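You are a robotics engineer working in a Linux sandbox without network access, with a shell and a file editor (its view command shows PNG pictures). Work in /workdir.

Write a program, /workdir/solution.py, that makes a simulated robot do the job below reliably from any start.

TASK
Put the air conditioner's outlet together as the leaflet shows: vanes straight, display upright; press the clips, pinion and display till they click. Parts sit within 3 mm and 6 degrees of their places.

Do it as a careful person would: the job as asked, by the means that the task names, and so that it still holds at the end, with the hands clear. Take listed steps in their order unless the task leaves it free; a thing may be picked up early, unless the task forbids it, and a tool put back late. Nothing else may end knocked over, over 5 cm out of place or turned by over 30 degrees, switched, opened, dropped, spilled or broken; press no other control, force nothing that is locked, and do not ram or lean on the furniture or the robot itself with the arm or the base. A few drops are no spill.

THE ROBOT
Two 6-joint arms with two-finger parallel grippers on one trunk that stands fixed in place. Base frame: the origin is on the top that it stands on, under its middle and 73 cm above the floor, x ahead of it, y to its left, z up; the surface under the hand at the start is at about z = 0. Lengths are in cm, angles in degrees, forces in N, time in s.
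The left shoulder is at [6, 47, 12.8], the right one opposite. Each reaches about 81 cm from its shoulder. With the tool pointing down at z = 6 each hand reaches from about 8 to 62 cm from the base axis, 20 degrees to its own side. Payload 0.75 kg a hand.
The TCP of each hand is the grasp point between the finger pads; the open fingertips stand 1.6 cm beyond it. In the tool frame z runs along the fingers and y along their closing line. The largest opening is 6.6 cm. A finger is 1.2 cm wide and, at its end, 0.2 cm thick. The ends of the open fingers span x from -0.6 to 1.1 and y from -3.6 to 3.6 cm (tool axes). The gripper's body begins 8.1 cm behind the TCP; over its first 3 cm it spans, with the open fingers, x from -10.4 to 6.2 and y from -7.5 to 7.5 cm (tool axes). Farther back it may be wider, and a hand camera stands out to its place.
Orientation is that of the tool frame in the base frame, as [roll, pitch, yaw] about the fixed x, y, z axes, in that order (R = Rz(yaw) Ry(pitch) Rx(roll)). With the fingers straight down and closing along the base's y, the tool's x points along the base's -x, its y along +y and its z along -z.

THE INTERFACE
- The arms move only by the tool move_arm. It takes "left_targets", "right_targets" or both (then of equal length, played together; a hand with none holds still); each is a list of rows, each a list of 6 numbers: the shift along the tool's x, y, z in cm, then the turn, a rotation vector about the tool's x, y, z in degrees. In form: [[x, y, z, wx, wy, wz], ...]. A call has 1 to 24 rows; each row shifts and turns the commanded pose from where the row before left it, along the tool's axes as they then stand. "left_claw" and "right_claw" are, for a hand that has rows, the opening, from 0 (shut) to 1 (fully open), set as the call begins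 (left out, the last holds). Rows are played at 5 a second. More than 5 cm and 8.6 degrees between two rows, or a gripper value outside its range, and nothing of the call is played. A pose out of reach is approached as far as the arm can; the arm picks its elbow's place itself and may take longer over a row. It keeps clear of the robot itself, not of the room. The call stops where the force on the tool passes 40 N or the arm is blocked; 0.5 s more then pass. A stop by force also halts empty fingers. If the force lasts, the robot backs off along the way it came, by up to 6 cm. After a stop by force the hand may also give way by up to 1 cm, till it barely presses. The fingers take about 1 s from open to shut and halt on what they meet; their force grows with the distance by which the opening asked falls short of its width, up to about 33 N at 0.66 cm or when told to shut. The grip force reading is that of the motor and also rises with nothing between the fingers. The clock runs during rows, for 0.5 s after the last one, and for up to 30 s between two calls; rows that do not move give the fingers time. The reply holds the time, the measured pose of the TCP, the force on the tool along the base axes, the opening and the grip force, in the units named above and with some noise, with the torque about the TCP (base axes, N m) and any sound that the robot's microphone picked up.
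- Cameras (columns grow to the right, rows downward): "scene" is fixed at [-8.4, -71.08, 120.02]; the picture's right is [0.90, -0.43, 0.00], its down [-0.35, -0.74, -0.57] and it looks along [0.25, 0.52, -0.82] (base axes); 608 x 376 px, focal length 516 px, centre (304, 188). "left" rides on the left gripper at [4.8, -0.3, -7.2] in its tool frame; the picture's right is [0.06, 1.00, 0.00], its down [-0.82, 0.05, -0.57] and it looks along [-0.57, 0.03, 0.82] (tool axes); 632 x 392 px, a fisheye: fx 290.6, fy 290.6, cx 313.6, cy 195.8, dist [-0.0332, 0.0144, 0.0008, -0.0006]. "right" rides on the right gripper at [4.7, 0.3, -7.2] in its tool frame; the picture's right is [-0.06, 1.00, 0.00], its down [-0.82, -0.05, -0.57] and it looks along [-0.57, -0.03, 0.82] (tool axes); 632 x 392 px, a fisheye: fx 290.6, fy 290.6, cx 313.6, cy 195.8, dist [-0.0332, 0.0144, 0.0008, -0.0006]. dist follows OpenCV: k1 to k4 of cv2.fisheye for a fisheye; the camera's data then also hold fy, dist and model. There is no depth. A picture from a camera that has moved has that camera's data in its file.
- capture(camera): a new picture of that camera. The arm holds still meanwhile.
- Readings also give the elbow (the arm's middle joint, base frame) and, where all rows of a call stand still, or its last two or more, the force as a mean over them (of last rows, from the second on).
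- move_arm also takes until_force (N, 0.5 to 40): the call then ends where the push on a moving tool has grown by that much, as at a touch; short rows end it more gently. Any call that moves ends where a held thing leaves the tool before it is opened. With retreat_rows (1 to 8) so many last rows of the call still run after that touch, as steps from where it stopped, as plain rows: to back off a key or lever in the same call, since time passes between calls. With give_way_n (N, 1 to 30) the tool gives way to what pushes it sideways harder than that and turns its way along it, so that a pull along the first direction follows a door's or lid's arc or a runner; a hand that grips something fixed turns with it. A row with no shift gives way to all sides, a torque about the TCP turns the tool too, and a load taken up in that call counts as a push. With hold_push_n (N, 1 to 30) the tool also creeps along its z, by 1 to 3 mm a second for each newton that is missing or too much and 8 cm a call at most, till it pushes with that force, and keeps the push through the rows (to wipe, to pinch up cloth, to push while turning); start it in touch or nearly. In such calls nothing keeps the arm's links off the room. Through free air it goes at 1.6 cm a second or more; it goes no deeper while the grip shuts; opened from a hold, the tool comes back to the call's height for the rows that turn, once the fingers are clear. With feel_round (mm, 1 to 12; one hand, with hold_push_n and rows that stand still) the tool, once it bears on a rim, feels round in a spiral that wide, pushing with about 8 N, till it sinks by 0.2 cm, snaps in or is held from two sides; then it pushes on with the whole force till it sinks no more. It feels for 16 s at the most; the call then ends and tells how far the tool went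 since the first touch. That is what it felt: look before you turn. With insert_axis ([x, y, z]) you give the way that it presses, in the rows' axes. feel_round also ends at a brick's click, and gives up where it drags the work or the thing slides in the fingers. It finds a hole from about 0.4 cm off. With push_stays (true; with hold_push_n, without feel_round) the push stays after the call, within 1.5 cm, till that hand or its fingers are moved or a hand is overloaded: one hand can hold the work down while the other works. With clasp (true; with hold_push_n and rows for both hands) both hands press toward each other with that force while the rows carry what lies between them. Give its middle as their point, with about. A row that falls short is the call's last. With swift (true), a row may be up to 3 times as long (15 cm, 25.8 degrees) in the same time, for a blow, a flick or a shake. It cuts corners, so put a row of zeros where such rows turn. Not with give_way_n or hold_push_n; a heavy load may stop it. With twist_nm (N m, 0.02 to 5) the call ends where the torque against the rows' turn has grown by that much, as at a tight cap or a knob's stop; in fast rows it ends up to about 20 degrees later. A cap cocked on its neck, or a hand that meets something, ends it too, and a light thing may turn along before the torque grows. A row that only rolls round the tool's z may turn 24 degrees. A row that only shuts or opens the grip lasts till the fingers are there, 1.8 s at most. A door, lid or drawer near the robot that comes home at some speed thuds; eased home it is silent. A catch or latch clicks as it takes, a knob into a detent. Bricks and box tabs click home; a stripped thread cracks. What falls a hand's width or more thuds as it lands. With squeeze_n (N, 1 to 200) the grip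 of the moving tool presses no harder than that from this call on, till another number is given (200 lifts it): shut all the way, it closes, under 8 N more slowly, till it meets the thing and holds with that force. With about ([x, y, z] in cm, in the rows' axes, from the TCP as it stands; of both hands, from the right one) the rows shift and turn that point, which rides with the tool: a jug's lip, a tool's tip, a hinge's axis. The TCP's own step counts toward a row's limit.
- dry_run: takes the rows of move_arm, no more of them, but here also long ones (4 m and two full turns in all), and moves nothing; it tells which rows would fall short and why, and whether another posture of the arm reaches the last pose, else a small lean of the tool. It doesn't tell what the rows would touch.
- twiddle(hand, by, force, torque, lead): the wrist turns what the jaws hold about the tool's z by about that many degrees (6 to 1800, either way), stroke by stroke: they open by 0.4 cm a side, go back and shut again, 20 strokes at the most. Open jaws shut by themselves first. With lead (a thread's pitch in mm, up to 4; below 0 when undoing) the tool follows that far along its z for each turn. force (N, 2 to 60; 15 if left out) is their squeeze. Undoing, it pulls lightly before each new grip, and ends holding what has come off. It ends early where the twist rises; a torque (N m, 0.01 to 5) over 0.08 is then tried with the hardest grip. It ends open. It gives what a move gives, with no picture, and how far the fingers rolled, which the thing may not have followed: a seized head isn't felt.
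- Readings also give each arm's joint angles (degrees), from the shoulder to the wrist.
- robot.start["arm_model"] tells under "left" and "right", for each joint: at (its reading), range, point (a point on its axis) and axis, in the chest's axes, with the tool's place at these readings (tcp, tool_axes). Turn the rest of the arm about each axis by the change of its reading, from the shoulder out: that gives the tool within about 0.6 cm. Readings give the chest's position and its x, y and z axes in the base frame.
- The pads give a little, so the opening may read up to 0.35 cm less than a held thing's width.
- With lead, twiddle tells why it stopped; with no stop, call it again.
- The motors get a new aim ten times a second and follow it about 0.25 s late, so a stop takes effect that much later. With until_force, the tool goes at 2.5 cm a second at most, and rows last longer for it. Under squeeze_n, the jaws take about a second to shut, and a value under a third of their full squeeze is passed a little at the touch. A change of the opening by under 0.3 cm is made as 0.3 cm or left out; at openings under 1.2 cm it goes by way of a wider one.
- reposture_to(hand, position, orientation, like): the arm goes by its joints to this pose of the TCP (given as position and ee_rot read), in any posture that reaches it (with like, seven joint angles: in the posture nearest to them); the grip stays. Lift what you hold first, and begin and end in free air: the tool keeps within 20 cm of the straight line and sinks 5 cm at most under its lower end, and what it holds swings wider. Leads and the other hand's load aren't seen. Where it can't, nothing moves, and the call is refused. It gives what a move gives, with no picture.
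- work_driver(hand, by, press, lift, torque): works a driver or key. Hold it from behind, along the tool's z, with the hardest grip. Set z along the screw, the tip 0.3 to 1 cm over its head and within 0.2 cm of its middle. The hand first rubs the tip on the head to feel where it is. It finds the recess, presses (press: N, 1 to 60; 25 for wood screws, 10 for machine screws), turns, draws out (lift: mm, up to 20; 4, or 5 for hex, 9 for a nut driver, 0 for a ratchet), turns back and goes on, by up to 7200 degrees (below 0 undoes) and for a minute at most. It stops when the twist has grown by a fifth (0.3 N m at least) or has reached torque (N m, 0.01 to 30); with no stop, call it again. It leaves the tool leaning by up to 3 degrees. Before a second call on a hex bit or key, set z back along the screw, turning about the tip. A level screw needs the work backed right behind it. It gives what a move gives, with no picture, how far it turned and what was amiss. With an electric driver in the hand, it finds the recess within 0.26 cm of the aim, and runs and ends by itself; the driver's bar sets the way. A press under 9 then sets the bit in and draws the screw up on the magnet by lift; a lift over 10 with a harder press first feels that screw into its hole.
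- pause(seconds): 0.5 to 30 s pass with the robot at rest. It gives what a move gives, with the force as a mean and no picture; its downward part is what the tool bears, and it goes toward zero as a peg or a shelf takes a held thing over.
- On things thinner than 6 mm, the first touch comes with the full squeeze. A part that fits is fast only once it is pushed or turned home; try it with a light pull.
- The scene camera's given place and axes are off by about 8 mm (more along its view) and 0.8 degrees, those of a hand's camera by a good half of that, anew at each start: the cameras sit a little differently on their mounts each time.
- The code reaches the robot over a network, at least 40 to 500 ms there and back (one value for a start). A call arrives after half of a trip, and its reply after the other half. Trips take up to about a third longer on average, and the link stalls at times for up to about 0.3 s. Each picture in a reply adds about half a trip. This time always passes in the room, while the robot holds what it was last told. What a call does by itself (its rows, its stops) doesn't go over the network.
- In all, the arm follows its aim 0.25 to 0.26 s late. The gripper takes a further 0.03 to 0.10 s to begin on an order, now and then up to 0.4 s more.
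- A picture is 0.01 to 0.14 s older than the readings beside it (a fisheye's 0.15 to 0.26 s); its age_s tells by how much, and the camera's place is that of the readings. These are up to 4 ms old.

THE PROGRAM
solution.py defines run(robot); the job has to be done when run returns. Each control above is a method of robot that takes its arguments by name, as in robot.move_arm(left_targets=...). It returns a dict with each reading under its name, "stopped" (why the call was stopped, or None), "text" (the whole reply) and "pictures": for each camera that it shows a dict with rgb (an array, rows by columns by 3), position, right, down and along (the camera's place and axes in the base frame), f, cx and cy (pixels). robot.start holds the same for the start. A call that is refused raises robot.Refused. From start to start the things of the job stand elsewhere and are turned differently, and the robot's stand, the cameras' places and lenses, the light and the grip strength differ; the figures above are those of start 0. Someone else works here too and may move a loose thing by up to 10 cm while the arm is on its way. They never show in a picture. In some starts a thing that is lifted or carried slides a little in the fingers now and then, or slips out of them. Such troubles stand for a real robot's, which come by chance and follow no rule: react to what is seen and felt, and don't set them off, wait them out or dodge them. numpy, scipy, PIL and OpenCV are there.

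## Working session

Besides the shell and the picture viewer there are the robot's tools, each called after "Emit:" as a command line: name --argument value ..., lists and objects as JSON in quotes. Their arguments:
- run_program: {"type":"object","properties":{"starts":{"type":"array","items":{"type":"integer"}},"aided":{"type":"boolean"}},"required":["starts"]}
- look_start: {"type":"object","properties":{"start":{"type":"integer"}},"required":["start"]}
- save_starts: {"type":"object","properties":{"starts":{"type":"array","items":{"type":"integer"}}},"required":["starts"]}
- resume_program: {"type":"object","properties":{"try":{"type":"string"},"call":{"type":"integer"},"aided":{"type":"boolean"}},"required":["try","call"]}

Start 0 reads:
clock: 0.0
left_position: [32.63, 13.26, 22.3]
left_ee_rot: [179.4, -0.6, 179.7]
left_ft_force: [-0.8, 0.4, -1.0]
left_moment: [0.03, 0.03, 0.0]
left_gripper_width: 6.61
left_gripper_force: 0.1
left_joint angles: [51.7, 14.6, 0.0, 71.7, 0.2, 94.6, 51.4]
left_elbow: [14.29, 36.49, 40.3]
right_position: [33.72, -10.4, 22.24]
right_ee_rot: [-179.3, -0.5, -179.8]
right_ft_force: [0.7, -0.3, 0.7]
right_moment: [-0.03, 0.07, 0.01]
right_gripper_width: 6.61
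right_gripper_force: 0.1
right_joint angles: [52.9, 21.4, 0.0, 61.6, 0.0, 97.9, 52.6]
right_elbow: [15.91, -33.89, 38.59]
chest position: [0.0, -0.01, 12.81]
chest axes: [[1.0, -0.0002, 0.0], [0.0002, 1.0, 0.0], [0.0, 0.0, 1.0]]
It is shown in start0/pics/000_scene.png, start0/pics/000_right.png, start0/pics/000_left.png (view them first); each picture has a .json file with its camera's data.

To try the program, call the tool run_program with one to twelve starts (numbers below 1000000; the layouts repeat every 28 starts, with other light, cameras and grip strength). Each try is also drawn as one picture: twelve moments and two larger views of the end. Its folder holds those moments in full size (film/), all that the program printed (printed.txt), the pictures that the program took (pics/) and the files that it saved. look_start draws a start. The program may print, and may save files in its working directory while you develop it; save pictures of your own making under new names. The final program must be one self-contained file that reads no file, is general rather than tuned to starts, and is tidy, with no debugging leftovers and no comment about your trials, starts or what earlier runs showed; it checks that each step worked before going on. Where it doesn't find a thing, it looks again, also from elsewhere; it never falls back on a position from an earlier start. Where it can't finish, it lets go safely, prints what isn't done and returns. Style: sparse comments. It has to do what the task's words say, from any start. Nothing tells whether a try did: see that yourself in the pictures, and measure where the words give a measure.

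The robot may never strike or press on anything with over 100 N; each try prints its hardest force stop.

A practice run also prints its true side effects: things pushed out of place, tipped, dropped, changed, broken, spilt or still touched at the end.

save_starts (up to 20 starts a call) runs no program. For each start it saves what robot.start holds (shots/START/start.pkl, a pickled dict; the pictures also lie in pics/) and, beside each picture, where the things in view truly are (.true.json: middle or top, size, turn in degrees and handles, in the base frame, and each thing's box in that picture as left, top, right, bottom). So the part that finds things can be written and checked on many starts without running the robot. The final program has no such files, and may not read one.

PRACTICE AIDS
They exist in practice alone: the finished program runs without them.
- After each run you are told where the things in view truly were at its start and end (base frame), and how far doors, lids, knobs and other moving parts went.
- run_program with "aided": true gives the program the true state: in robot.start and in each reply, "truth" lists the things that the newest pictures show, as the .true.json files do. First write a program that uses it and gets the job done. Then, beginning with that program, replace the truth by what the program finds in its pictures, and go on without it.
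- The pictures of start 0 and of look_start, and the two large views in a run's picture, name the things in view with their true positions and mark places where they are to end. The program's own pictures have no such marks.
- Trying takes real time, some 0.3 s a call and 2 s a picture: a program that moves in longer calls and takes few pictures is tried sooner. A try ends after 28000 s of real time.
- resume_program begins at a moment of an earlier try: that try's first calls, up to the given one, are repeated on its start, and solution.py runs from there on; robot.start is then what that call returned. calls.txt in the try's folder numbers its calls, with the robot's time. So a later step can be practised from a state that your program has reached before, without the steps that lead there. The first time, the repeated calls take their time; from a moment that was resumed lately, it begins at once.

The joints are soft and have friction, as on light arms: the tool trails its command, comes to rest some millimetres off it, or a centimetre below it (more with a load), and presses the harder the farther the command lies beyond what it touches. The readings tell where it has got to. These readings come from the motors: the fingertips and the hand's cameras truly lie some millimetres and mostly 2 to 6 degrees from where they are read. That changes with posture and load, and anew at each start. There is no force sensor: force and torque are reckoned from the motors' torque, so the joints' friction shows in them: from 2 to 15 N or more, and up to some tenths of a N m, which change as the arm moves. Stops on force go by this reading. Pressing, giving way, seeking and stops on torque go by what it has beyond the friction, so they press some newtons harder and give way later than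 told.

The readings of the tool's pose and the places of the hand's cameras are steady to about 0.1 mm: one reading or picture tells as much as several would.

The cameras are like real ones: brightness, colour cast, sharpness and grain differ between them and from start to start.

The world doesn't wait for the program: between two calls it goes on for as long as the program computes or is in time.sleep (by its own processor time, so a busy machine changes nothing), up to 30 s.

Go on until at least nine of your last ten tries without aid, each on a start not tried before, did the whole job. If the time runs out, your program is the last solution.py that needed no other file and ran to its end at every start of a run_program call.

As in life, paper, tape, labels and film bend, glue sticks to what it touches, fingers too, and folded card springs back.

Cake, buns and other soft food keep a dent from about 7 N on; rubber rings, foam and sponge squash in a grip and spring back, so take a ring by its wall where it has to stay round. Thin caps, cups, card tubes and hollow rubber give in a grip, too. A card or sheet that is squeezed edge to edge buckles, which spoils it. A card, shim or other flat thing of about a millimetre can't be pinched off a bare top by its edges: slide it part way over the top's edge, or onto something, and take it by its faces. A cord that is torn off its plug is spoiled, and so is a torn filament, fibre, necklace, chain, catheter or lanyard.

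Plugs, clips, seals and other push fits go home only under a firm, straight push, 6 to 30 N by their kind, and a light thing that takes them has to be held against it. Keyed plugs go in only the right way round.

```bash
cd /workdir; ls -laR . | head -50; cat start0/pics/*.json; nproc; free -g; python3 -c "import cv2, numpy, scipy; print(cv2.__version__, numpy.__version__, scipy.__version__)"
```

```text
.:
total 16
drwxr-xr-x  4 agent agent 4096 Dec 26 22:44 .
drwxr-xr-x 22 root  root  4096 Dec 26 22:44 ..
drwxr-xr-x  2 agent agent 4096 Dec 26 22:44 pics
drwxr-xr-x  3 agent agent 4096 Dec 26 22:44 start0

./pics:
total 8
drwxr-xr-x 2 agent agent 4096 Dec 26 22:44 .
drwxr-xr-x 4 agent agent 4096 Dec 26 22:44 ..

./start0:
total 12
drwxr-xr-x 3 agent agent 4096 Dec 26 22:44 .
drwxr-xr-x 4 agent agent 4096 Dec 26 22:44 ..
drwxr-xr-x 2 agent agent 4096 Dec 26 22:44 pics

./start0/pics:
total 1080
drwxr-xr-x 2 agent agent   4096 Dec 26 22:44 .
drwxr-xr-x 3 agent agent   4096 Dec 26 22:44 ..
-rw-r--r-- 1 agent agent    270 Jan  1  1970 000_left.json
-rw-r--r-- 1 agent agent 366618 Jan  1  1970 000_left.png
-rw-r--r-- 1 agent agent    273 Jan  1  1970 000_right.json
-rw-r--r-- 1 agent agent 331052 Jan  1  1970 000_right.png
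-rw-r--r-- 1 agent agent    194 Jan  1  1970 000_scene.json
-rw-r--r-- 1 agent agent 384909 Jan  1  1970 000_scene.png
{"position": [27.9, 12.86, 29.41], "right": [-0.0547, 0.9984, 0.0103], "down": [0.823, 0.0392, 0.5668], "along": [0.5655, 0.0395, -0.8238], "f": 290.6, "cx": 313.6, "cy": 195.8, "fy": 290.6, "dist": [-0.0332, 0.0144, 0.0008, -0.0006], "model": "fisheye", "age_s": 0.209}{"position": [29.0, -10.07, 29.52], "right": [0.0567, 0.9983, -0.0135], "down": [0.8221, -0.0391, 0.5679], "along": [0.5665, -0.0433, -0.823], "f": 290.6, "cx": 313.6, "cy": 195.8, "fy": 290.6, "dist": [-0.0332, 0.0144, 0.0008, -0.0006], "model": "fisheye", "age_s": 0.242}{"position": [-8.4, -71.08, 120.02], "right": [0.903, -0.4297, 0.0], "down": [-0.3519, -0.7396, -0.5736], "along": [0.2465, 0.518, -0.8191], "f": 516.5, "cx": 304.0, "cy": 188.0, "age_s": 0.039}2
               total        used        free      shared  buff/cache   available
Mem:               3           0           3           0           0           3
Swap:              0           0           0
4.12.0 2.3.5 1.16.1
```

View /workdir/start0/pics/000_scene.png

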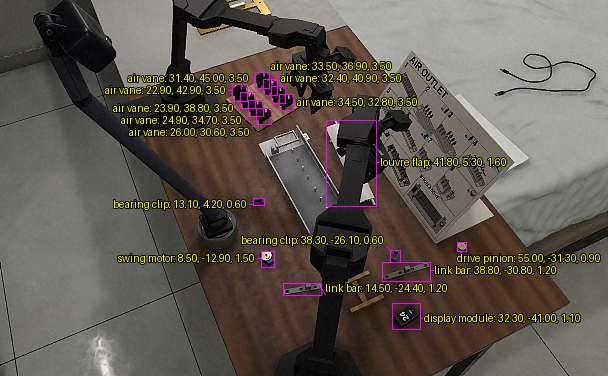

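View /workdir/start0/pics/000_left.png

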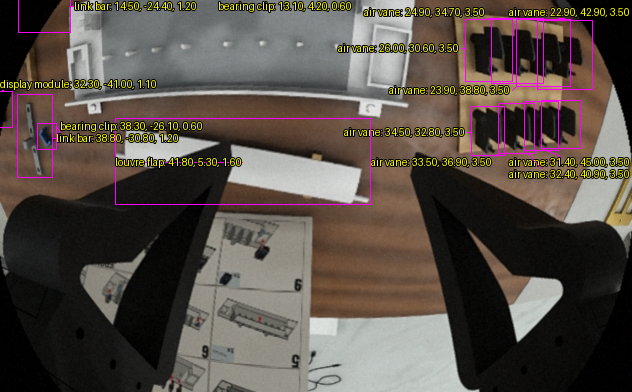

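View /workdir/start0/pics/000_right.png

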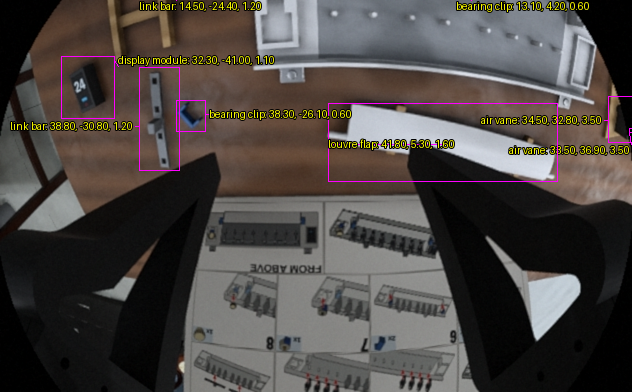

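Emit:
save_starts --starts '[0,1,2,3,4,5,6,7,8,9,10,11,12,13]'

```text
shots/0: start.pkl, pics/000_scene.true.json, pics/000_right.true.json, pics/000_left.true.json
shots/1: start.pkl, pics/000_scene.true.json, pics/000_right.true.json, pics/000_left.true.json
shots/2: start.pkl, pics/000_scene.true.json, pics/000_right.true.json, pics/000_left.true.json
shots/3: start.pkl, pics/000_scene.true.json, pics/000_right.true.json, pics/000_left.true.json
shots/4: start.pkl, pics/000_scene.true.json, pics/000_right.true.json, pics/000_left.true.json
shots/5: start.pkl, pics/000_scene.true.json, pics/000_right.true.json, pics/000_left.true.json
shots/6: start.pkl, pics/000_scene.true.json, pics/000_right.true.json, pics/000_left.true.json
shots/7: start.pkl, pics/000_scene.true.json, pics/000_right.true.json, pics/000_left.true.json
shots/8: start.pkl, pics/000_scene.true.json, pics/000_right.true.json, pics/000_left.true.json
shots/9: start.pkl, pics/000_scene.true.json, pics/000_right.true.json, pics/000_left.true.json
shots/10: start.pkl, pics/000_scene.true.json, pics/000_right.true.json, pics/000_left.true.json
shots/11: start.pkl, pics/000_scene.true.json, pics/000_right.true.json, pics/000_left.true.json
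shots/12: start.pkl, pics/000_scene.true.json, pics/000_right.true.json, pics/000_left.true.json
shots/13: start.pkl, pics/000_scene.true.json, pics/000_right.true.json, pics/000_left.true.json
```

Emit:
look_start --start 1

```text
clock: 0.0
left_position: [37.0, 19.25, 22.31]
left_ee_rot: [179.4, -0.6, 179.7]
left_ft_force: [0.1, 0.7, 0.0]
left_moment: [0.0, -0.02, 0.01]
left_gripper_width: 6.6
left_gripper_force: 0.0
left_joint angles: [41.8, 11.7, 0.0, 75.8, 0.0, 93.4, 41.5]
left_elbow: [14.89, 39.0, 40.99]
right_position: [34.1, -9.08, 22.14]
right_ee_rot: [-179.2, -0.6, -179.8]
right_ft_force: [-0.1, -0.6, -0.5]
right_moment: [0.03, -0.04, -0.01]
right_gripper_width: 6.6
right_gripper_force: 0.0
right_joint angles: [53.5, 24.6, 0.0, 56.7, 0.1, 99.7, 53.2]
right_elbow: [16.72, -32.6, 37.59]
chest position: [-0.01, -0.02, 12.81]
chest axes: [[1.0, -0.0002, 0.0], [0.0002, 1.0, 0.0], [0.0, 0.0, 1.0]]
pictures: runs/002_start1/pics/000_scene.png, runs/002_start1/pics/000_right.png, runs/002_start1/pics/000_left.png
```

```bash
cd /workdir; cat shots/0/pics/000_scene.true.json; echo; python3 -c "
import pickle
d=pickle.load(open('shots/0/start.pkl','rb'))
for k,v in d.items():
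    if k=='pictures':
        for c in v: print(c,{a:(b if a!='rgb' else b.shape) for a,b in v[c].items()})
    else: print(k,repr(v)[:2500])
"; ls -R runs shots/0
```

```text
{"time_s": 0.0, "things": [{"name": "air vane", "centre": [22.9, 42.9, 3.5], "size": [1.3, 5.2, 5.5], "yaw": -76.0, "tilt": 0, "foot_top_z": [0.8, 6.3], "box": [232, 84, 247, 101]}, {"name": "air vane", "centre": [23.9, 38.8, 3.5], "size": [1.3, 5.2, 5.5], "yaw": -76.0, "tilt": 0, "foot_top_z": [0.8, 6.3], "box": [240, 92, 255, 108]}, {"name": "air vane", "centre": [24.9, 34.7, 3.5], "size": [1.3, 5.2, 5.5], "yaw": -76.0, "tilt": 0, "foot_top_z": [0.8, 6.3], "box": [248, 100, 263, 116]}, {"name": "air vane", "centre": [26.0, 30.6, 3.5], "size": [1.3, 5.2, 5.5], "yaw": -76.0, "tilt": 0, "foot_top_z": [0.8, 6.3], "box": [256, 108, 271, 124]}, {"name": "air vane", "centre": [31.4, 45.0, 3.5], "size": [1.3, 5.2, 5.5], "yaw": -76.0, "tilt": 0, "foot_top_z": [0.8, 6.3], "box": [255, 72, 269, 88]}, {"name": "air vane", "centre": [32.4, 40.9, 3.5], "size": [1.3, 5.2, 5.5], "yaw": -76.0, "tilt": 0, "foot_top_z": [0.8, 6.3], "box": [263, 79, 277, 95]}, {"name": "air vane", "centre": [33.5, 36.9, 3.5], "size": [1.3, 5.2, 5.5], "yaw": -76.0, "tilt": 0, "foot_top_z": [0.8, 6.3], "box": [271, 86, 285, 103]}, {"name": "air vane", "centre": [34.5, 32.8, 3.5], "size": [1.3, 5.2, 5.5], "yaw": -76.0, "tilt": 0, "foot_top_z": [0.8, 6.3], "box": [279, 94, 293, 110]}, {"name": "link bar", "centre": [14.5, -24.4, 1.2], "size": [12.4, 1.3, 2.4], "yaw": -15.0, "tilt": 0, "foot_top_z": [0.0, 2.4], "box": [283, 283, 321, 295]}, {"name": "link bar", "centre": [38.8, -30.8, 1.2], "size": [12.4, 1.3, 2.4], "yaw": -8.0, "tilt": 0, "foot_top_z": [0.0, 2.4], "box": [382, 262, 430, 281]}, {"name": "louvre flap", "centre": [41.8, 5.3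, 1.6], "size": [32.0, 4.5, 1.0], "yaw": -98.0, "tilt": 0, "foot_top_z": [1.1, 2.1], "box": [326, 120, 376, 206]}, {"name": "swing motor", "centre": [8.5, -12.9, 1.5], "size": [2.8, 3.6, 2.9], "yaw": 8.0, "tilt": 0, "foot_top_z": [0.0, 2.9], "box": [261, 251, 274, 267]}, {"name": "bearing clip", "centre": [38.3, -26.1, 0.6], "size": [1.2, 2.7, 1.5], "yaw": -58.0, "tilt": 90, "foot_top_z": [0.0, 1.2], "box": [390, 250, 400, 262]}, {"name": "bearing clip", "centre": [13.1, 4.2, 0.6], "size": [1.2, 2.7, 1.5], "yaw": 68.0, "tilt": 90, "foot_top_z": [0.0, 1.2], "box": [253, 198, 264, 205]}, {"name": "drive pinion", "centre": [55.0, -31.3, 0.9], "size": [2.2, 2.2, 1.7], "yaw": -172.0, "tilt": 0, "foot_top_z": [0.0, 1.7], "box": [457, 242, 466, 251]}, {"name": "display module", "centre": [32.3, -41.0, 1.1], "size": [3.2, 5.6, 2.2], "yaw": 98.0, "tilt": 0, "foot_top_z": [0.0, 2.2], "box": [392, 303, 420, 329]}]}
stopped None
text 'clock: 0.0\nleft_position: [32.63, 13.26, 22.3]\nleft_ee_rot: [179.4, -0.6, 179.7]\nleft_ft_force: [-0.8, 0.4, -1.0]\nleft_moment: [0.03, 0.03, 0.0]\nleft_gripper_width: 6.61\nleft_gripper_force: 0.1\nleft_joint angles: [51.7, 14.6, 0.0, 71.7, 0.2, 94.6, 51.4]\nleft_elbow: [14.29, 36.49, 40.3]\nright_position: [33.72, -10.4, 22.24]\nright_ee_rot: [-179.3, -0.5, -179.8]\nright_ft_force: [0.7, -0.3, 0.7]\nright_moment: [-0.03, 0.07, 0.01]\nright_gripper_width: 6.61\nright_gripper_force: 0.1\nright_joint angles: [52.9, 21.4, 0.0, 61.6, 0.0, 97.9, 52.6]\nright_elbow: [15.91, -33.89, 38.59]\nchest position: [0.0, -0.01, 12.81]\nchest axes: [[1.0, -0.0002, 0.0], [0.0002, 1.0, 0.0], [0.0, 0.0, 1.0]]'
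clock 0.0
left_position [32.63, 13.26, 22.3]
left_ee_rot [179.4, -0.6, 179.7]
left_ft_force [-0.8, 0.4, -1.0]
left_moment [0.03, 0.03, 0.0]
left_gripper_width 6.61
left_gripper_force 0.1
left_joint angles [51.7, 14.6, 0.0, 71.7, 0.2, 94.6, 51.4]
left_elbow [14.29, 36.49, 40.3]
right_position [33.72, -10.4, 22.24]
right_ee_rot [-179.3, -0.5, -179.8]
right_ft_force [0.7, -0.3, 0.7]
right_moment [-0.03, 0.07, 0.01]
right_gripper_width 6.61
right_gripper_force 0.1
right_joint angles [52.9, 21.4, 0.0, 61.6, 0.0, 97.9, 52.6]
right_elbow [15.91, -33.89, 38.59]
chest position [0.0, -0.01, 12.81]
chest axes [[1.0, -0.0002, 0.0], [0.0002, 1.0, 0.0], [0.0, 0.0, 1.0]]
scene {'position': array([ -8.4 , -71.08, 120.02]), 'right': array([ 0.903 , -0.4297,  0.    ]), 'down': array([-0.3519, -0.7396, -0.5736]), 'along': array([ 0.2465,  0.518 , -0.8191]), 'f': 516.5, 'cx': 304.0, 'cy': 188.0, 'age_s': 0.039, 'rgb': (376, 608, 3)}
right {'position': array([ 29.  , -10.07,  29.52]), 'right': array([ 0.0567,  0.9983, -0.0135]), 'down': array([ 0.8221, -0.0391,  0.5679]), 'along': array([ 0.5665, -0.0433, -0.823 ]), 'f': 290.6, 'cx': 313.6, 'cy': 195.8, 'fy': 290.6, 'dist': array([-0.0332,  0.0144,  0.0008, -0.0006]), 'model': 'fisheye', 'age_s': 0.242, 'rgb': (392, 632, 3)}
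left {'position': array([27.9 , 12.86, 29.41]), 'right': array([-0.0547,  0.9984,  0.0103]), 'down': array([0.823 , 0.0392, 0.5668]), 'along': array([ 0.5655,  0.0395, -0.8238]), 'f': 290.6, 'cx': 313.6, 'cy': 195.8, 'fy': 290.6, 'dist': array([-0.0332,  0.0144,  0.0008, -0.0006]), 'model': 'fisheye', 'age_s': 0.209, 'rgb': (392, 632, 3)}
arm_model {'left': {'at': [51.67, 14.62, 0.0, 71.69, 0.15, 94.56, 51.36], 'range': [[-175.0, 175.0], [-104.0, 70.0], [0.0, 0.0], [2.0, 178.0], [-175.0, 175.0], [-105.0, 126.0], [-175.0, 175.0]], 'point': [[6.0, 47.0, -4.8], [6.0, 47.0, 0.0], [6.0, 47.0, 0.0], [14.27, 36.54, 27.53], [26.65, 20.88, 28.81], [32.84, 13.05, 29.46], [32.72, 13.16, 18.98]], 'axis': [[0.0, 0.0, -1.0], [0.7845, 0.6202, 0.0], [0.0, 0.0, 0.0], [0.7845, 0.6202, 0.0], [-0.6189, 0.7828, -0.0643], [0.7846, 0.62, -0.0027], [0.0115, -0.0103, 0.9999]], 'slides': [False, False, False, False, False, False, False], 'tcp': [32.61, 13.26, 9.49], 'tool_axes': [[-0.9999, 0.0048, 0.0108], [0.0049, 0.9999, 0.0102], [-0.0107, 0.0103, -0.9999]]}, 'right': {'at': [52.86, 21.37, 0.0, 61.65, 0.03, 97.9, 52.63], 'range': [[-175.0, 175.0], [-104.0, 70.0], [0.0, 0.0], [2.0, 178.0], [-175.0, 175.0], [-105.0, 126.0], [-175.0, 175.0]], 'point': [[6.0, -47.0, -4.8], [6.0, -47.0, 0.0], [6.0, -47.0, 0.0], [15.95, -33.87, 25.77], [27.93, -18.04, 28.2], [33.93, -10.13, 29.42], [33.82, -10.26, 18.95]], 'axis': [[0.0, 0.0, 1.0], [-0.7971, 0.6038, 0.0], [0.0, 0.0, 0.0], [-0.7971, 0.6038, 0.0], [0.5993, 0.7912, 0.1216], [-0.7972, 0.6037, 0.0005], [-0.0101, -0.0124, -0.9999]], 'slides': [False, False, False, False, False, False, False], 'tcp': [33.73, -10.38, 9.45], 'tool_axes': [[-1.0, -0.0032, 0.0093], [-0.0033, 0.9999, -0.0124], [-0.0093, -0.0124, -0.9999]]}}
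runs:
002_start1

runs/002_start1:
pics

runs/002_start1/pics:
000_left.json
000_left.png
000_right.json
000_right.png
000_scene.json
000_scene.png

shots/0:
pics
start.pkl

shots/0/pics:
000_left.json
000_left.png
000_left.true.json
000_right.json
000_right.png
000_right.true.json
000_scene.json
000_scene.png
000_scene.true.json
```

View /workdir/runs/002_start1/pics/000_scene.png

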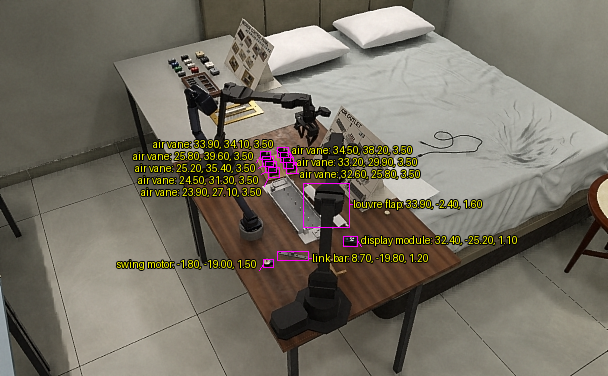

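```bash
cd /workdir; mkdir -p tmp; cat > tools_m.py <<'E'
import cv2, numpy as np, sys
def montage(files, cols, out, scale=1.0):
    ims=[cv2.imread(f) if isinstance(f,str) else f for f in files]
    h=max(i.shape[0] for i in ims); w=max(i.shape[1] for i in ims)
    rows=(len(ims)+cols-1)//cols
    M=np.zeros((rows*h,cols*w,3),np.uint8)
    for k,i in enumerate(ims):
        M[k//cols*h:k//cols*h+i.shape[0],k%cols*w:k%cols*w+i.shape[1]]=i
    if scale!=1: M=cv2.resize(M,None,fx=scale,fy=scale,interpolation=cv2.INTER_CUBIC if scale>1 else cv2.INTER_AREA)
    cv2.imwrite(out,M)
if __name__=='__main__':
    montage(sys.argv[4:],int(sys.argv[2]),sys.argv[1],float(sys.argv[3]))
E
python3 tools_m.py tmp/m.png 3 1 shots/{0,2,3,4,5,6}/pics/000_scene.png
python3 - <<'E'
import json,pickle
for s in range(14):
    th={}
    for c in ['scene','left','right']:
        for t in json.load(open(f'/workdir/shots/{s}/pics/000_{c}.true.json'))['things']:
            th[(t['name'],tuple(t['centre']))]=t
    d=pickle.load(open(f'/workdir/shots/{s}/start.pkl','rb'))
    print(s,d['scene']['position'],d['scene']['f'],d['left']['f'],d['left']['rgb'].shape,d['arm_model']['left']['point'][1], d['left_position'],d['right_position'])
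    v=[t for t in th.values() if t['name']=='air vane']
    print('   vanes',len(v),[t['centre'][:2] for t in v[::4]],{t['yaw'] for t in v},{tuple(t['size']) for t in v})
    print('   ',[(t['name'].split()[1],*t['centre'][:2],t['yaw'],t['tilt']) for t in th.values() if t['name']!='air vane'])
E
```

```text
Traceback (most recent call last):
  File "<stdin>", line 8, in <module>
KeyError: 'scene'
```

View /workdir/tmp/m.png

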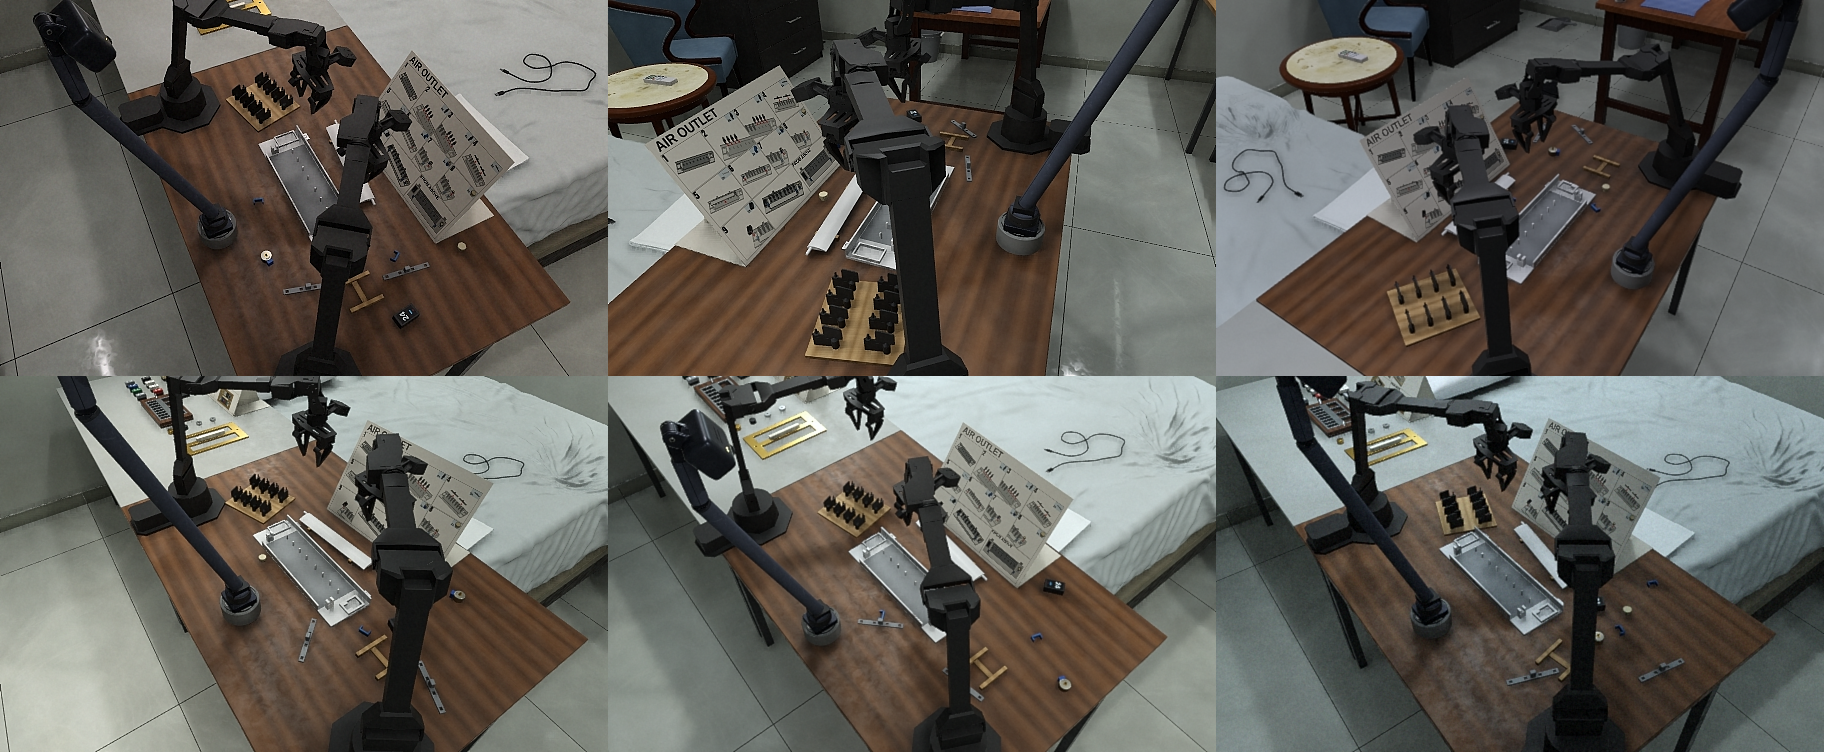

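Emit:
save_starts --starts '[14,15,16,17,18,19,20,21,22,23,24,25,26,27]'

```text
shots/14: start.pkl, pics/000_scene.true.json, pics/000_right.true.json, pics/000_left.true.json
shots/15: start.pkl, pics/000_scene.true.json, pics/000_right.true.json, pics/000_left.true.json
shots/16: start.pkl, pics/000_scene.true.json, pics/000_right.true.json, pics/000_left.true.json
shots/17: start.pkl, pics/000_scene.true.json, pics/000_right.true.json, pics/000_left.true.json
shots/18: start.pkl, pics/000_scene.true.json, pics/000_right.true.json, pics/000_left.true.json
shots/19: start.pkl, pics/000_scene.true.json, pics/000_right.true.json, pics/000_left.true.json
shots/20: start.pkl, pics/000_scene.true.json, pics/000_right.true.json, pics/000_left.true.json
shots/21: start.pkl, pics/000_scene.true.json, pics/000_right.true.json, pics/000_left.true.json
shots/22: start.pkl, pics/000_scene.true.json, pics/000_right.true.json, pics/000_left.true.json
shots/23: start.pkl, pics/000_scene.true.json, pics/000_right.true.json, pics/000_left.true.json
shots/24: start.pkl, pics/000_scene.true.json, pics/000_right.true.json, pics/000_left.true.json
shots/25: start.pkl, pics/000_scene.true.json, pics/000_right.true.json, pics/000_left.true.json
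shots/26: start.pkl, pics/000_scene.true.json, pics/000_right.true.json, pics/000_left.true.json
shots/27: start.pkl, pics/000_scene.true.json, pics/000_right.true.json, pics/000_left.true.json
```

```bash
cd /workdir; python3 - <<'E'
import json,pickle
for s in range(28):
    th={}
    for c in ['scene','left','right']:
        for t in json.load(open(f'/workdir/shots/{s}/pics/000_{c}.true.json'))['things']:
            th[(t['name'],tuple(t['centre']))]=t
    d=pickle.load(open(f'/workdir/shots/{s}/start.pkl','rb'))
    if s==0: print(d.keys())
    P=d.get('pictures') or d
    if 'scene' not in P: print(P.keys()); continue
    v=[t for t in th.values() if t['name']=='air vane']
    import numpy as np
    print(s,P['scene']['position'].round(0),round(P['scene']['f']),P['left']['f'],d['arm_model']['left']['point'][1],'vanes',len(v),np.mean([t['centre'][:2] for t in v],0).round(0) if v else '',{t['yaw'] for t in v})
    print('   ',' '.join('%s(%.0f,%.0f|%.0f,%d)'%(t['name'].split()[1][:3],*t['centre'][:2],t['yaw'],t['tilt']) for t in th.values() if t['name']!='air vane'))
E
```

```text
dict_keys(['stopped', 'text', 'clock', 'left_position', 'left_ee_rot', 'left_ft_force', 'left_moment', 'left_gripper_width', 'left_gripper_force', 'left_joint angles', 'left_elbow', 'right_position', 'right_ee_rot', 'right_ft_force', 'right_moment', 'right_gripper_width', 'right_gripper_force', 'right_joint angles', 'right_elbow', 'chest position', 'chest axes', 'pictures', 'arm_model'])
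0 [ -8. -71. 120.] 516 290.6 [6.0, 47.0, 0.0] vanes 8 [29. 38.] {-76.0}
    bar(14,-24|-15,0) bar(39,-31|-8,0) fla(42,5|-98,0) mot(8,-13|8,0) cli(38,-26|-58,90) cli(13,4|68,90) pin(55,-31|-172,0) mod(32,-41|98,0)
1 [ -54. -140.  158.] 516 290.6 [6.0, 47.0, 0.0] vanes 8 [29. 33.] {-99.0}
    bar(9,-20|136,0) bar(21,-26|55,7) fla(34,-2|-87,0) mot(-2,-19|76,0) cli(41,-28|175,90) cli(30,-34|-49,90) pin(55,-20|117,0) mod(32,-25|-128,0)
2 [-2. 76. 66.] 435 290.6 [6.0, 47.0, 0.0] vanes 8 [24. 31.] {-77.0}
    bar(24,-45|140,0) bar(17,-24|-74,0) fla(41,5|-85,0) mot(58,-22|-65,0) cli(35,-37|155,90) cli(32,-24|14,90) pin(48,1|-154,0) mod(41,-47|-139,0)
3 [-24.  87.  96.] 516 290.6 [6.0, 47.0, 0.0] vanes 8 [35. 34.] {-122.0}
    bar(40,-50|-33,0) bar(52,-43|-77,0) fla(46,-0|-89,0) mot(42,-34|-65,0) cli(40,-6|5,90) cli(18,-17|60,90) pin(20,-26|-37,0) mod(57,-30|-65,0)
4 [-19. -58.  80.] 388 290.6 [6.0, 47.0, 0.0] vanes 8 [26. 37.] {-71.0}
    bar(9,-17|41,0) bar(25,-42|68,0) fla(35,7|-84,0) mot(49,-28|-159,0) cli(22,-23|-165,90) cli(35,-15|-32,90) pin(13,12|81,0) mod(30,-27|-105,0)
5 [-28. -71. 120.] 516 290.6 [6.0, 47.0, 0.0] vanes 8 [32. 31.] {-78.0}
    bar(18,-36|99,0) bar(13,-8|-46,0) fla(45,-0|-94,0) mot(38,-52|155,0) cli(15,-7|-51,90) cli(43,-38|68,90) pin(38,-18|6,0) mod(59,-30|-145,0)
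6 [-34. -81. 100.] 516 290.6 [6.0, 47.0, 0.0] vanes 8 [31. 32.] {-112.0}
    bar(10,-28|-21,0) bar(35,-45|-11,0) fla(38,2|-100,0) mot(29,-29|-162,0) cli(54,-25|63,90) cli(36,-31|-20,90) pin(41,-28|-109,0) mod(36,-21|-120,0)
7 [  2. 107.  91.] 516 290.6 [6.0, 47.0, 0.0] vanes 8 [26. 34.] {-70.0}
    bar(51,-29|-166,0) bar(26,5|-84,0) fla(40,4|-89,0) mot(57,-38|149,0) cli(19,-46|72,90) cli(40,-23|79,90) pin(10,-34|65,0) mod(40,-38|9,0)
8 [11. 75. 75.] 400 290.6 [6.0, 47.0, 0.0] vanes 8 [21. 32.] {-113.0}
    bar(40,-23|14,0) bar(30,-32|-42,14) fla(43,2|-83,0) mot(56,-34|71,0) cli(15,-36|-15,90) cli(11,-3|-169,90) pin(9,-18|129,0) mod(23,-45|166,0)
9 [-22. -61. 128.] 516 290.6 [6.0, 47.0, 0.0] vanes 8 [24. 33.] {-89.0}
    bar(15,-21|-179,4) bar(25,-5|-76,0) fla(42,-0|-92,0) mot(54,-34|-136,0) cli(12,-16|39,90) cli(20,-28|-41,90) pin(40,-21|117,0) mod(39,-29|-118,0)
10 [-28.  55. 125.] 511 290.6 [6.0, 47.0, 0.0] vanes 8 [16. 26.] {-117.0}
    bar(24,-28|61,95) bar(20,-43|134,0) fla(40,7|-89,0) mot(34,-54|138,0) cli(21,-34|-32,90) cli(12,-29|158,90) pin(16,-7|-11,0) mod(45,-28|-49,0)
11 [-46. -92.  92.] 516 290.6 [6.0, 47.0, 0.0] vanes 8 [19. 28.] {-63.0}
    bar(22,-41|-76,0) bar(52,-36|156,0) fla(40,1|-97,0) mot(46,-46|5,0) cli(29,-50|-91,90) cli(19,-8|31,90) pin(41,-26|36,0) mod(6,-15|-56,0)
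12 [-33. -96. 150.] 516 290.6 [6.0, 47.0, 0.0] vanes 8 [34. 34.] {-114.0}
    bar(6,-32|-5,0) bar(51,-42|99,0) fla(42,1|-87,0) mot(9,-5|-151,0) cli(53,-17|50,90) cli(31,-26|86,90) pin(57,-24|131,0) mod(32,-44|-40,0)
13 [-18.  -9. 147.] 516 290.6 [6.0, 47.0, 0.0] vanes 8 [37. 35.] {-90.0}
    bar(32,-46|-20,0) bar(9,-31|-43,0) fla(38,4|-86,0) mot(1,-9|14,0) cli(39,-16|-102,90) cli(30,-8|-79,90) pin(14,-22|-110,0) mod(36,-22|-4,0)
14 [-54. -88. 144.] 516 290.6 [6.0, 47.0, 0.0] vanes 8 [37. 32.] {-85.0}
    bar(53,-34|-99,0) bar(28,2|-90,0) fla(40,0|-88,0) mot(42,-24|-29,0) cli(24,-46|-148,90) cli(37,-36|51,90) pin(11,-24|-40,0) mod(17,-15|167,0)
15 [-25. -59.  75.] 470 290.6 [6.0, 47.0, 0.0] vanes 8 [35. 30.] {-69.0}
    bar(28,-44|70,0) bar(25,-24|173,0) fla(41,-5|-89,0) mot(52,-32|89,0) cli(17,-31|-40,90) cli(35,-45|-130,90) pin(37,-32|60,0) mod(43,-31|-3,0)
16 [-18.  82. 110.] 516 290.6 [6.0, 47.0, 0.0] vanes 8 [21. 30.] {-89.0}
    bar(27,-5|-124,0) bar(32,-36|-30,16) fla(40,-11|-91,0) mot(42,-43|149,0) cli(18,-44|114,90) cli(21,-28|52,90) pin(16,-21|-144,0) mod(34,-48|-159,0)
17 [-40.  95. 147.] 516 290.6 [6.0, 47.0, 0.0] vanes 8 [22. 31.] {-61.0}
    bar(34,-49|177,0) bar(24,-25|14,0) fla(42,5|-104,0) cli(9,-13|133,90) cli(40,-15|45,90) pin(43,-26|-178,0) mod(49,-20|-170,0) res(42,5|-104,0)
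18 [-12. -80. 124.] 516 290.6 [6.0, 47.0, 0.0] vanes 8 [36. 30.] {-84.0}
    bar(19,-30|39,0) bar(37,-28|103,0) fla(45,3|-90,0) mot(8,-9|-135,0) cli(11,1|85,90) cli(34,-31|10,90) pin(10,-27|162,0) mod(48,-42|-94,0)
19 [ -3. -75.  77.] 405 290.6 [6.0, 47.0, 0.0] vanes 8 [34. 34.] {-103.0}
    bar(38,-46|-43,0) bar(14,-8|-76,0) fla(44,0|-93,0) mot(24,-26|-95,0) cli(44,-21|30,90) cli(37,-35|83,90) pin(36,-24|-54,0) mod(58,-28|-41,0)
20 [-28. -73. 119.] 516 290.6 [6.0, 47.0, 0.0] vanes 8 [33. 37.] {-82.0}
    bar(7,-19|-24,0) bar(15,-30|31,25) fla(42,6|-83,0) mot(44,-21|-10,0) cli(27,-36|-125,90) cli(43,-44|61,90) pin(50,-30|-67,0) mod(36,-31|98,0)
21 [-11. -81. 116.] 516 290.6 [6.0, 47.0, 0.0] vanes 8 [27. 33.] {-89.0}
    bar(20,-32|57,95) bar(44,-29|6,0) fla(44,-2|-83,0) mot(17,-18|-158,0) cli(13,-28|-108,90) cli(62,-30|55,90) pin(15,-10|103,0) mod(39,-44|164,0)
22 [ -0.  -2. 113.] 480 290.6 [6.0, 47.0, 0.0] vanes 8 [33. 31.] {-98.0}
    bar(40,-40|115,0) bar(37,-6|-87,0) fla(44,-4|-90,0) mot(26,-28|59,0) cli(17,-7|37,90) cli(51,-43|94,90) pin(34,-27|141,0) mod(46,-28|44,0)
23 [-45. -76. 156.] 516 290.6 [6.0, 47.0, 0.0] vanes 8 [25. 34.] {-72.0}
    bar(11,-31|60,0) bar(15,-19|-177,0) fla(42,6|-99,0) mot(45,-38|164,0) cli(41,-25|56,90) cli(13,-34|-179,90) pin(13,-4|61,0) mod(35,-30|105,0)
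24 [-14. -76. 122.] 516 290.6 [6.0, 47.0, 0.0] vanes 8 [27. 28.] {-105.0}
    bar(35,-15|-93,4) bar(15,-27|58,0) fla(42,-7|-89,0) mot(41,-29|-60,0) cli(13,-16|74,90) cli(24,-26|-67,90) pin(52,-33|163,0) mod(46,-42|0,0)
25 [-20. -65.  85.] 443 290.6 [6.0, 47.0, 0.0] vanes 8 [25. 30.] {-120.0}
    bar(16,-5|46,0) bar(28,-51|-51,0) fla(42,-4|-83,0) mot(17,-16|-164,0) cli(27,-44|164,90) cli(38,-37|-141,90) pin(12,-20|-45,0) mod(65,-28|-53,0)
26 [-37.  50.  67.] 516 290.6 [6.0, 47.0, 0.0] vanes 8 [23. 31.] {-119.0}
    bar(37,-38|-47,102) bar(48,-36|-14,0) fla(40,-3|-92,0) mot(27,-27|174,0) cli(17,-29|48,90) cli(45,-28|176,90) pin(7,-30|-145,0) mod(22,-47|110,0)
27 [-26.  55.  80.] 478 290.6 [6.0, 47.0, 0.0] vanes 8 [22. 31.] {-55.0}
    bar(41,-24|20,0) bar(18,-22|-80,95) fla(41,-2|-90,0) mot(36,-38|-65,0) cli(35,6|117,90) cli(54,-27|-99,90) pin(30,-44|-155,0) mod(46,-44|77,0)
```

```bash
cd /workdir; cat > lib0.py <<'E'
import numpy as np, cv2
from scipy.spatial.transform import Rotation as Rot
DOWN=np.diag([-1.,1,-1])
def Rz(a): return Rot.from_euler('z',a,degrees=True).as_matrix()
def Ry(a): return Rot.from_euler('y',a,degrees=True).as_matrix()
def Rx(a): return Rot.from_euler('x',a,degrees=True).as_matrix()
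def pose(r,h): return np.array(r[h+'_position'],float), Rot.from_euler('xyz',r[h+'_ee_rot'],degrees=True).as_matrix()
class Arm:
    def __init__(s,robot,h):
        s.r=robot; s.h=h; s.last=robot.start; s.p,s.R=pose(robot.start,h)
    def rows(s,p,R,step=4.0,ang=8.0,n=None):
        rv=Rot.from_matrix(s.R.T@R).as_rotvec(degrees=True)
        n=n or int(max(1,np.ceil(np.linalg.norm(p-s.p)/step),np.ceil(np.linalg.norm(rv)/ang)))
        out=[]; Rc=s.R.copy()
        for i in range(n):
            out.append([*(Rc.T@(p-s.p)/n),*(rv/n)]); Rc=Rc@Rot.from_rotvec(rv/n,degrees=True).as_matrix()
        return [[float(v) for v in r] for r in out]
    def go(s,p,R=None,claw=None,step=4.0,ang=8.0,still=0,**kw):
        p=np.array(p,float); R=s.R if R is None else R
        rows=s.rows(p,R,step,ang)+[[0.]*6]*still
        while rows:
            a={s.h+'_targets':rows[:24]}; rows=rows[24:]
            if claw is not None: a[s.h+'_claw']=claw
            s.last=s.r.move_arm(**a,**kw)
        s.p,s.R=p,R
        return s.last
    def cam_to(s,c,look,yaw=0,pitch=0):
        pass
E
cat > solution.py <<'E'
import sys; sys.path.insert(0,'/workdir')
E
cat lib0.py > solution.py; cat >> solution.py <<'E'
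def run(robot):
    A=Arm(robot,'right'); B=Arm(robot,'left')
    r=B.go([25,30,25],DOWN); print(r['text']); print(r.keys(), r['pictures'].keys())
    for p,pit in [([36,0,24],-25),([42,8,22],-25),([42,-8,22],-25),([40,8,12],-25),([40,-8,12],-25)]:
        r=A.go(p,Ry(pit)@DOWN); print(r['text'])
        c=robot.capture(camera='right'); 
    print(c['text'],c.keys())
    A.go([30,-10,25],DOWN)
E
```

```text
(no output)
```

Emit:
run_program --starts '[0]'

```text
start 0: the program ran to its end; ended at 11 s after 12 calls; force stops 0; side effects: none; picture: runs/004_start0/film.png
truly, at the start (base frame, cm): air vane middle [22.9, 42.9, 3.5], turned -76.0 degrees; air vane middle [23.9, 38.8, 3.5], turned -76.0 degrees; air vane middle [24.9, 34.7, 3.5], turned -76.0 degrees; air vane middle [26.0, 30.6, 3.5], turned -76.0 degrees; air vane middle [31.4, 45.0, 3.5], turned -76.0 degrees; air vane middle [32.4, 40.9, 3.5], turned -76.0 degrees; air vane middle [33.5, 36.9, 3.5], turned -76.0 degrees; air vane middle [34.5, 32.8, 3.5], turned -76.0 degrees; link bar middle [14.5, -24.4, 1.2], turned -15.0 degrees; link bar middle [38.8, -30.8, 1.2], turned -8.0 degrees; louvre flap middle [41.8, 5.3, 1.6], turned -98.0 degrees; swing motor middle [8.5, -12.9, 1.5], turned 8.0 degrees; bearing clip middle [38.3, -26.1, 0.6], turned -58.0 degrees; bearing clip middle [13.1, 4.2, 0.6], turned 68.0 degrees; drive pinion middle [55.0, -31.3, 0.9], turned -172.0 degrees; display module middle [32.3, -41.0, 1.1], turned 98.0 degrees
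truly, at the end (base frame, cm): air vane middle [22.9, 42.9, 3.5], turned -76.0 degrees; air vane middle [23.9, 38.8, 3.5], turned -76.0 degrees; air vane middle [24.9, 34.7, 3.5], turned -76.0 degrees; air vane middle [26.0, 30.6, 3.5], turned -76.0 degrees; air vane middle [31.4, 45.0, 3.5], turned -76.0 degrees; air vane middle [32.4, 40.9, 3.5], turned -76.0 degrees; air vane middle [33.5, 36.9, 3.5], turned -76.0 degrees; air vane middle [34.5, 32.8, 3.5], turned -76.0 degrees; link bar middle [14.5, -24.4, 1.2], turned -15.0 degrees; link bar middle [38.8, -30.8, 1.2], turned -8.0 degrees; louvre flap middle [41.8, 5.3, 1.6], turned -98.0 degrees; swing motor middle [8.5, -12.9, 1.5], turned 8.0 degrees; bearing clip middle [38.3, -26.1, 0.6], turned -58.0 degrees; bearing clip middle [13.1, 4.2, 0.6], turned 68.0 degrees; drive pinion middle [55.0, -31.3, 0.9], turned -172.0 degrees; display module middle [32.3, -41.0, 1.1], turned 98.0 degrees
etched; short by 1.9 cm and 0.0 degrees)
right joints allow a turn about the tool's z of: [120.0, -230.0]
chest position: [0.0, -0.01, 12.81]
chest axes: [[1.0, 0.0, 0.0], [0.0, 1.0, 0.0], [0.0, 0.0, 1.0]]
clock: 6.0
left_position: [25.09, 30.01, 24.91]
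left_ee_rot: [-179.7, 0.0, 180.0]
left_ft_force: [4.5, -5.8, 2.7]
left_moment: [-0.09, -0.23, 0.0]
left_gripper_width: 6.61
left_gripper_force: 0.1
left_joint angles: [41.4, -19.6, 0.0, 106.1, 0.2, 93.3, 41.4]
left_elbow: [2.6, 49.99, 43.1]
right_position: [37.18, -14.54, 23.41]
right_ee_rot: [-179.5, 24.6, 179.8]
right_ft_force: [6.5, 10.6, 2.8]
right_moment: [-0.15, -0.01, -0.08]
right_gripper_width: 6.61
right_gripper_force: 0.2
right_joint angles: [55.0, 7.6, 0.0, 82.8, -20.9, 76.3, 57.9]
right_elbow: [11.72, -38.92, 41.8]
right joints allow a turn about the tool's z of: [110.0, -230.0]
chest position: [0.0, -0.01, 12.81]
chest axes: [[1.0, 0.0, 0.0], [0.0, 1.0, 0.0], [0.0, 0.0, 1.0]]
clock: 7.9
left_position: [25.08, 30.03, 24.9]
left_ee_rot: [-179.7, 0.0, 180.0]
left_ft_force: [4.4, -5.3, 2.3]
left_moment: [-0.08, -0.25, 0.04]
left_gripper_width: 6.61
left_gripper_force: 0.0
left_joint angles: [41.4, -19.7, 0.0, 106.2, 0.2, 93.3, 41.4]
left_elbow: [2.6, 49.99, 43.1]
right_position: [34.86, 0.87, 13.96]
right_ee_rot: [-179.8, 24.8, -179.7]
right_ft_force: [-7.3, -14.9, -2.4]
right_moment: [0.23, 0.05, 0.11]
right_gripper_width: 6.61
right_gripper_force: 0.0
right_joint angles: [66.8, 35.2, 0.0, 58.3, -23.2, 77.4, 69.8]
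right_elbow: [14.7, -26.61, 33.9]
right joints allow a turn about the tool's z of: [100.0, -240.0]
chest position: [0.0, -0.01, 12.81]
chest axes: [[1.0, 0.0, 0.0], [0.0, 1.0, 0.0], [0.0, 0.0, 1.0]]
clock: 9.5
left_position: [25.07, 30.1, 24.91]
left_ee_rot: [-179.7, 0.0, 180.0]
left_ft_force: [3.9, -5.0, 1.7]
left_moment: [-0.04, -0.2, -0.02]
left_gripper_width: 6.61
left_gripper_force: 0.0
left_joint angles: [41.4, -19.7, 0.0, 106.2, 0.2, 93.3, 41.4]
left_elbow: [2.6, 49.99, 43.1]
right_position: [35.0, -14.56, 13.27]
right_ee_rot: [-179.6, 24.5, 179.7]
right_ft_force: [6.5, 10.2, -0.3]
right_moment: [-0.06, 0.11, -0.15]
right_gripper_width: 6.61
right_gripper_force: 0.0
right_joint angles: [57.5, 8.7, 0.0, 101.0, -24.3, 59.4, 68.4]
right_elbow: [11.61, -38.2, 41.6]
right joints allow a turn about the tool's z of: [100.0, -240.0]
chest position: [0.0, -0.01, 12.81]
chest axes: [[1.0, 0.0, 0.0], [0.0, 1.0, 0.0], [0.0, 0.0, 1.0]]
taken dict_keys(['stopped', 'text', 'taken', 'pictures'])
```

```bash
cd /workdir/runs/004_start0; ls . pics film; grep -v -E "^left_|^chest|elbow|moment|gripper" printed.txt | head -32; cat calls.txt | cut -c1-200; cd /workdir; python3 tools_m.py tmp/m.png 2 1.4 $(ls runs/004_start0/pics/*right.png | tail -4)
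```

```text
.:
calls.txt
film
film.png
pics
printed.txt
solution.py

film:
00_0s.png
01_0s.png
02_6s.png
03_6s.png
04_6s.png
05_6s.png
06_11s.png
07_11s.png
08_11s.png
09_11s.png
10_11s.png
11_11s.png

pics:
000_left.json
000_left.png
000_right.json
000_right.png
000_scene.json
000_scene.png
003_right.json
003_right.png
005_right.json
005_right.png
008_right.json
008_right.png
010_right.json
010_right.png
012_right.json
012_right.png
clock: 1.6
right_position: [33.74, -10.44, 22.25]
right_ee_rot: [-179.1, -0.4, -179.8]
right_ft_force: [-3.7, -4.2, -3.6]
right_joint angles: [52.9, 21.4, 0.0, 61.6, -0.1, 98.0, 52.6]
left joints allow a turn about the tool's z of: [210.0, -130.0]
clock: 3.1
right_position: [35.77, -0.09, 23.83]
right_ee_rot: [-179.9, 24.6, -179.6]
right_ft_force: [-8.5, -17.1, -8.1]
right_joint angles: [65.4, 37.4, 0.0, 35.2, -22.3, 96.1, 60.4]
right joints allow a turn about the tool's z of: [110.0, -230.0]
clock: 4.2
right_position: [36.74, 1.3, 23.6]
right_ee_rot: [-179.8, 24.9, -179.7]
right_ft_force: [-2.6, -4.7, -1.0]
right_joint angles: [65.2, 49.0, 0.0, 13.8, -23.3, 105.0, 56.4]
right hand out of reach, approached as far as the arm can: row 1 (row 1: the arm is stretched; short by 1.9 cm and 0.0 degrees)
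right joints allow a turn about the tool's z of: [120.0, -230.0]
clock: 6.0
right_position: [37.18, -14.54, 23.41]
right_ee_rot: [-179.5, 24.6, 179.8]
right_ft_force: [6.5, 10.6, 2.8]
right_joint angles: [55.0, 7.6, 0.0, 82.8, -20.9, 76.3, 57.9]
right joints allow a turn about the tool's z of: [110.0, -230.0]
clock: 7.9
right_position: [34.86, 0.87, 13.96]
right_ee_rot: [-179.8, 24.8, -179.7]
right_ft_force: [-7.3, -14.9, -2.4]
right_joint angles: [66.8, 35.2, 0.0, 58.3, -23.2, 77.4, 69.8]
right joints allow a turn about the tool's z of: [100.0, -240.0]
clock: 9.5
1 1.6 s move_arm
2 3.1 s move_arm
3 3.2 s capture
4 4.2 s move_arm
5 4.3 s capture
6 6.0 s move_arm
7 6.1 s capture
8 7.9 s move_arm
9 8.0 s capture
10 9.5 s move_arm
11 9.6 s capture
12 11.3 s move_arm
```

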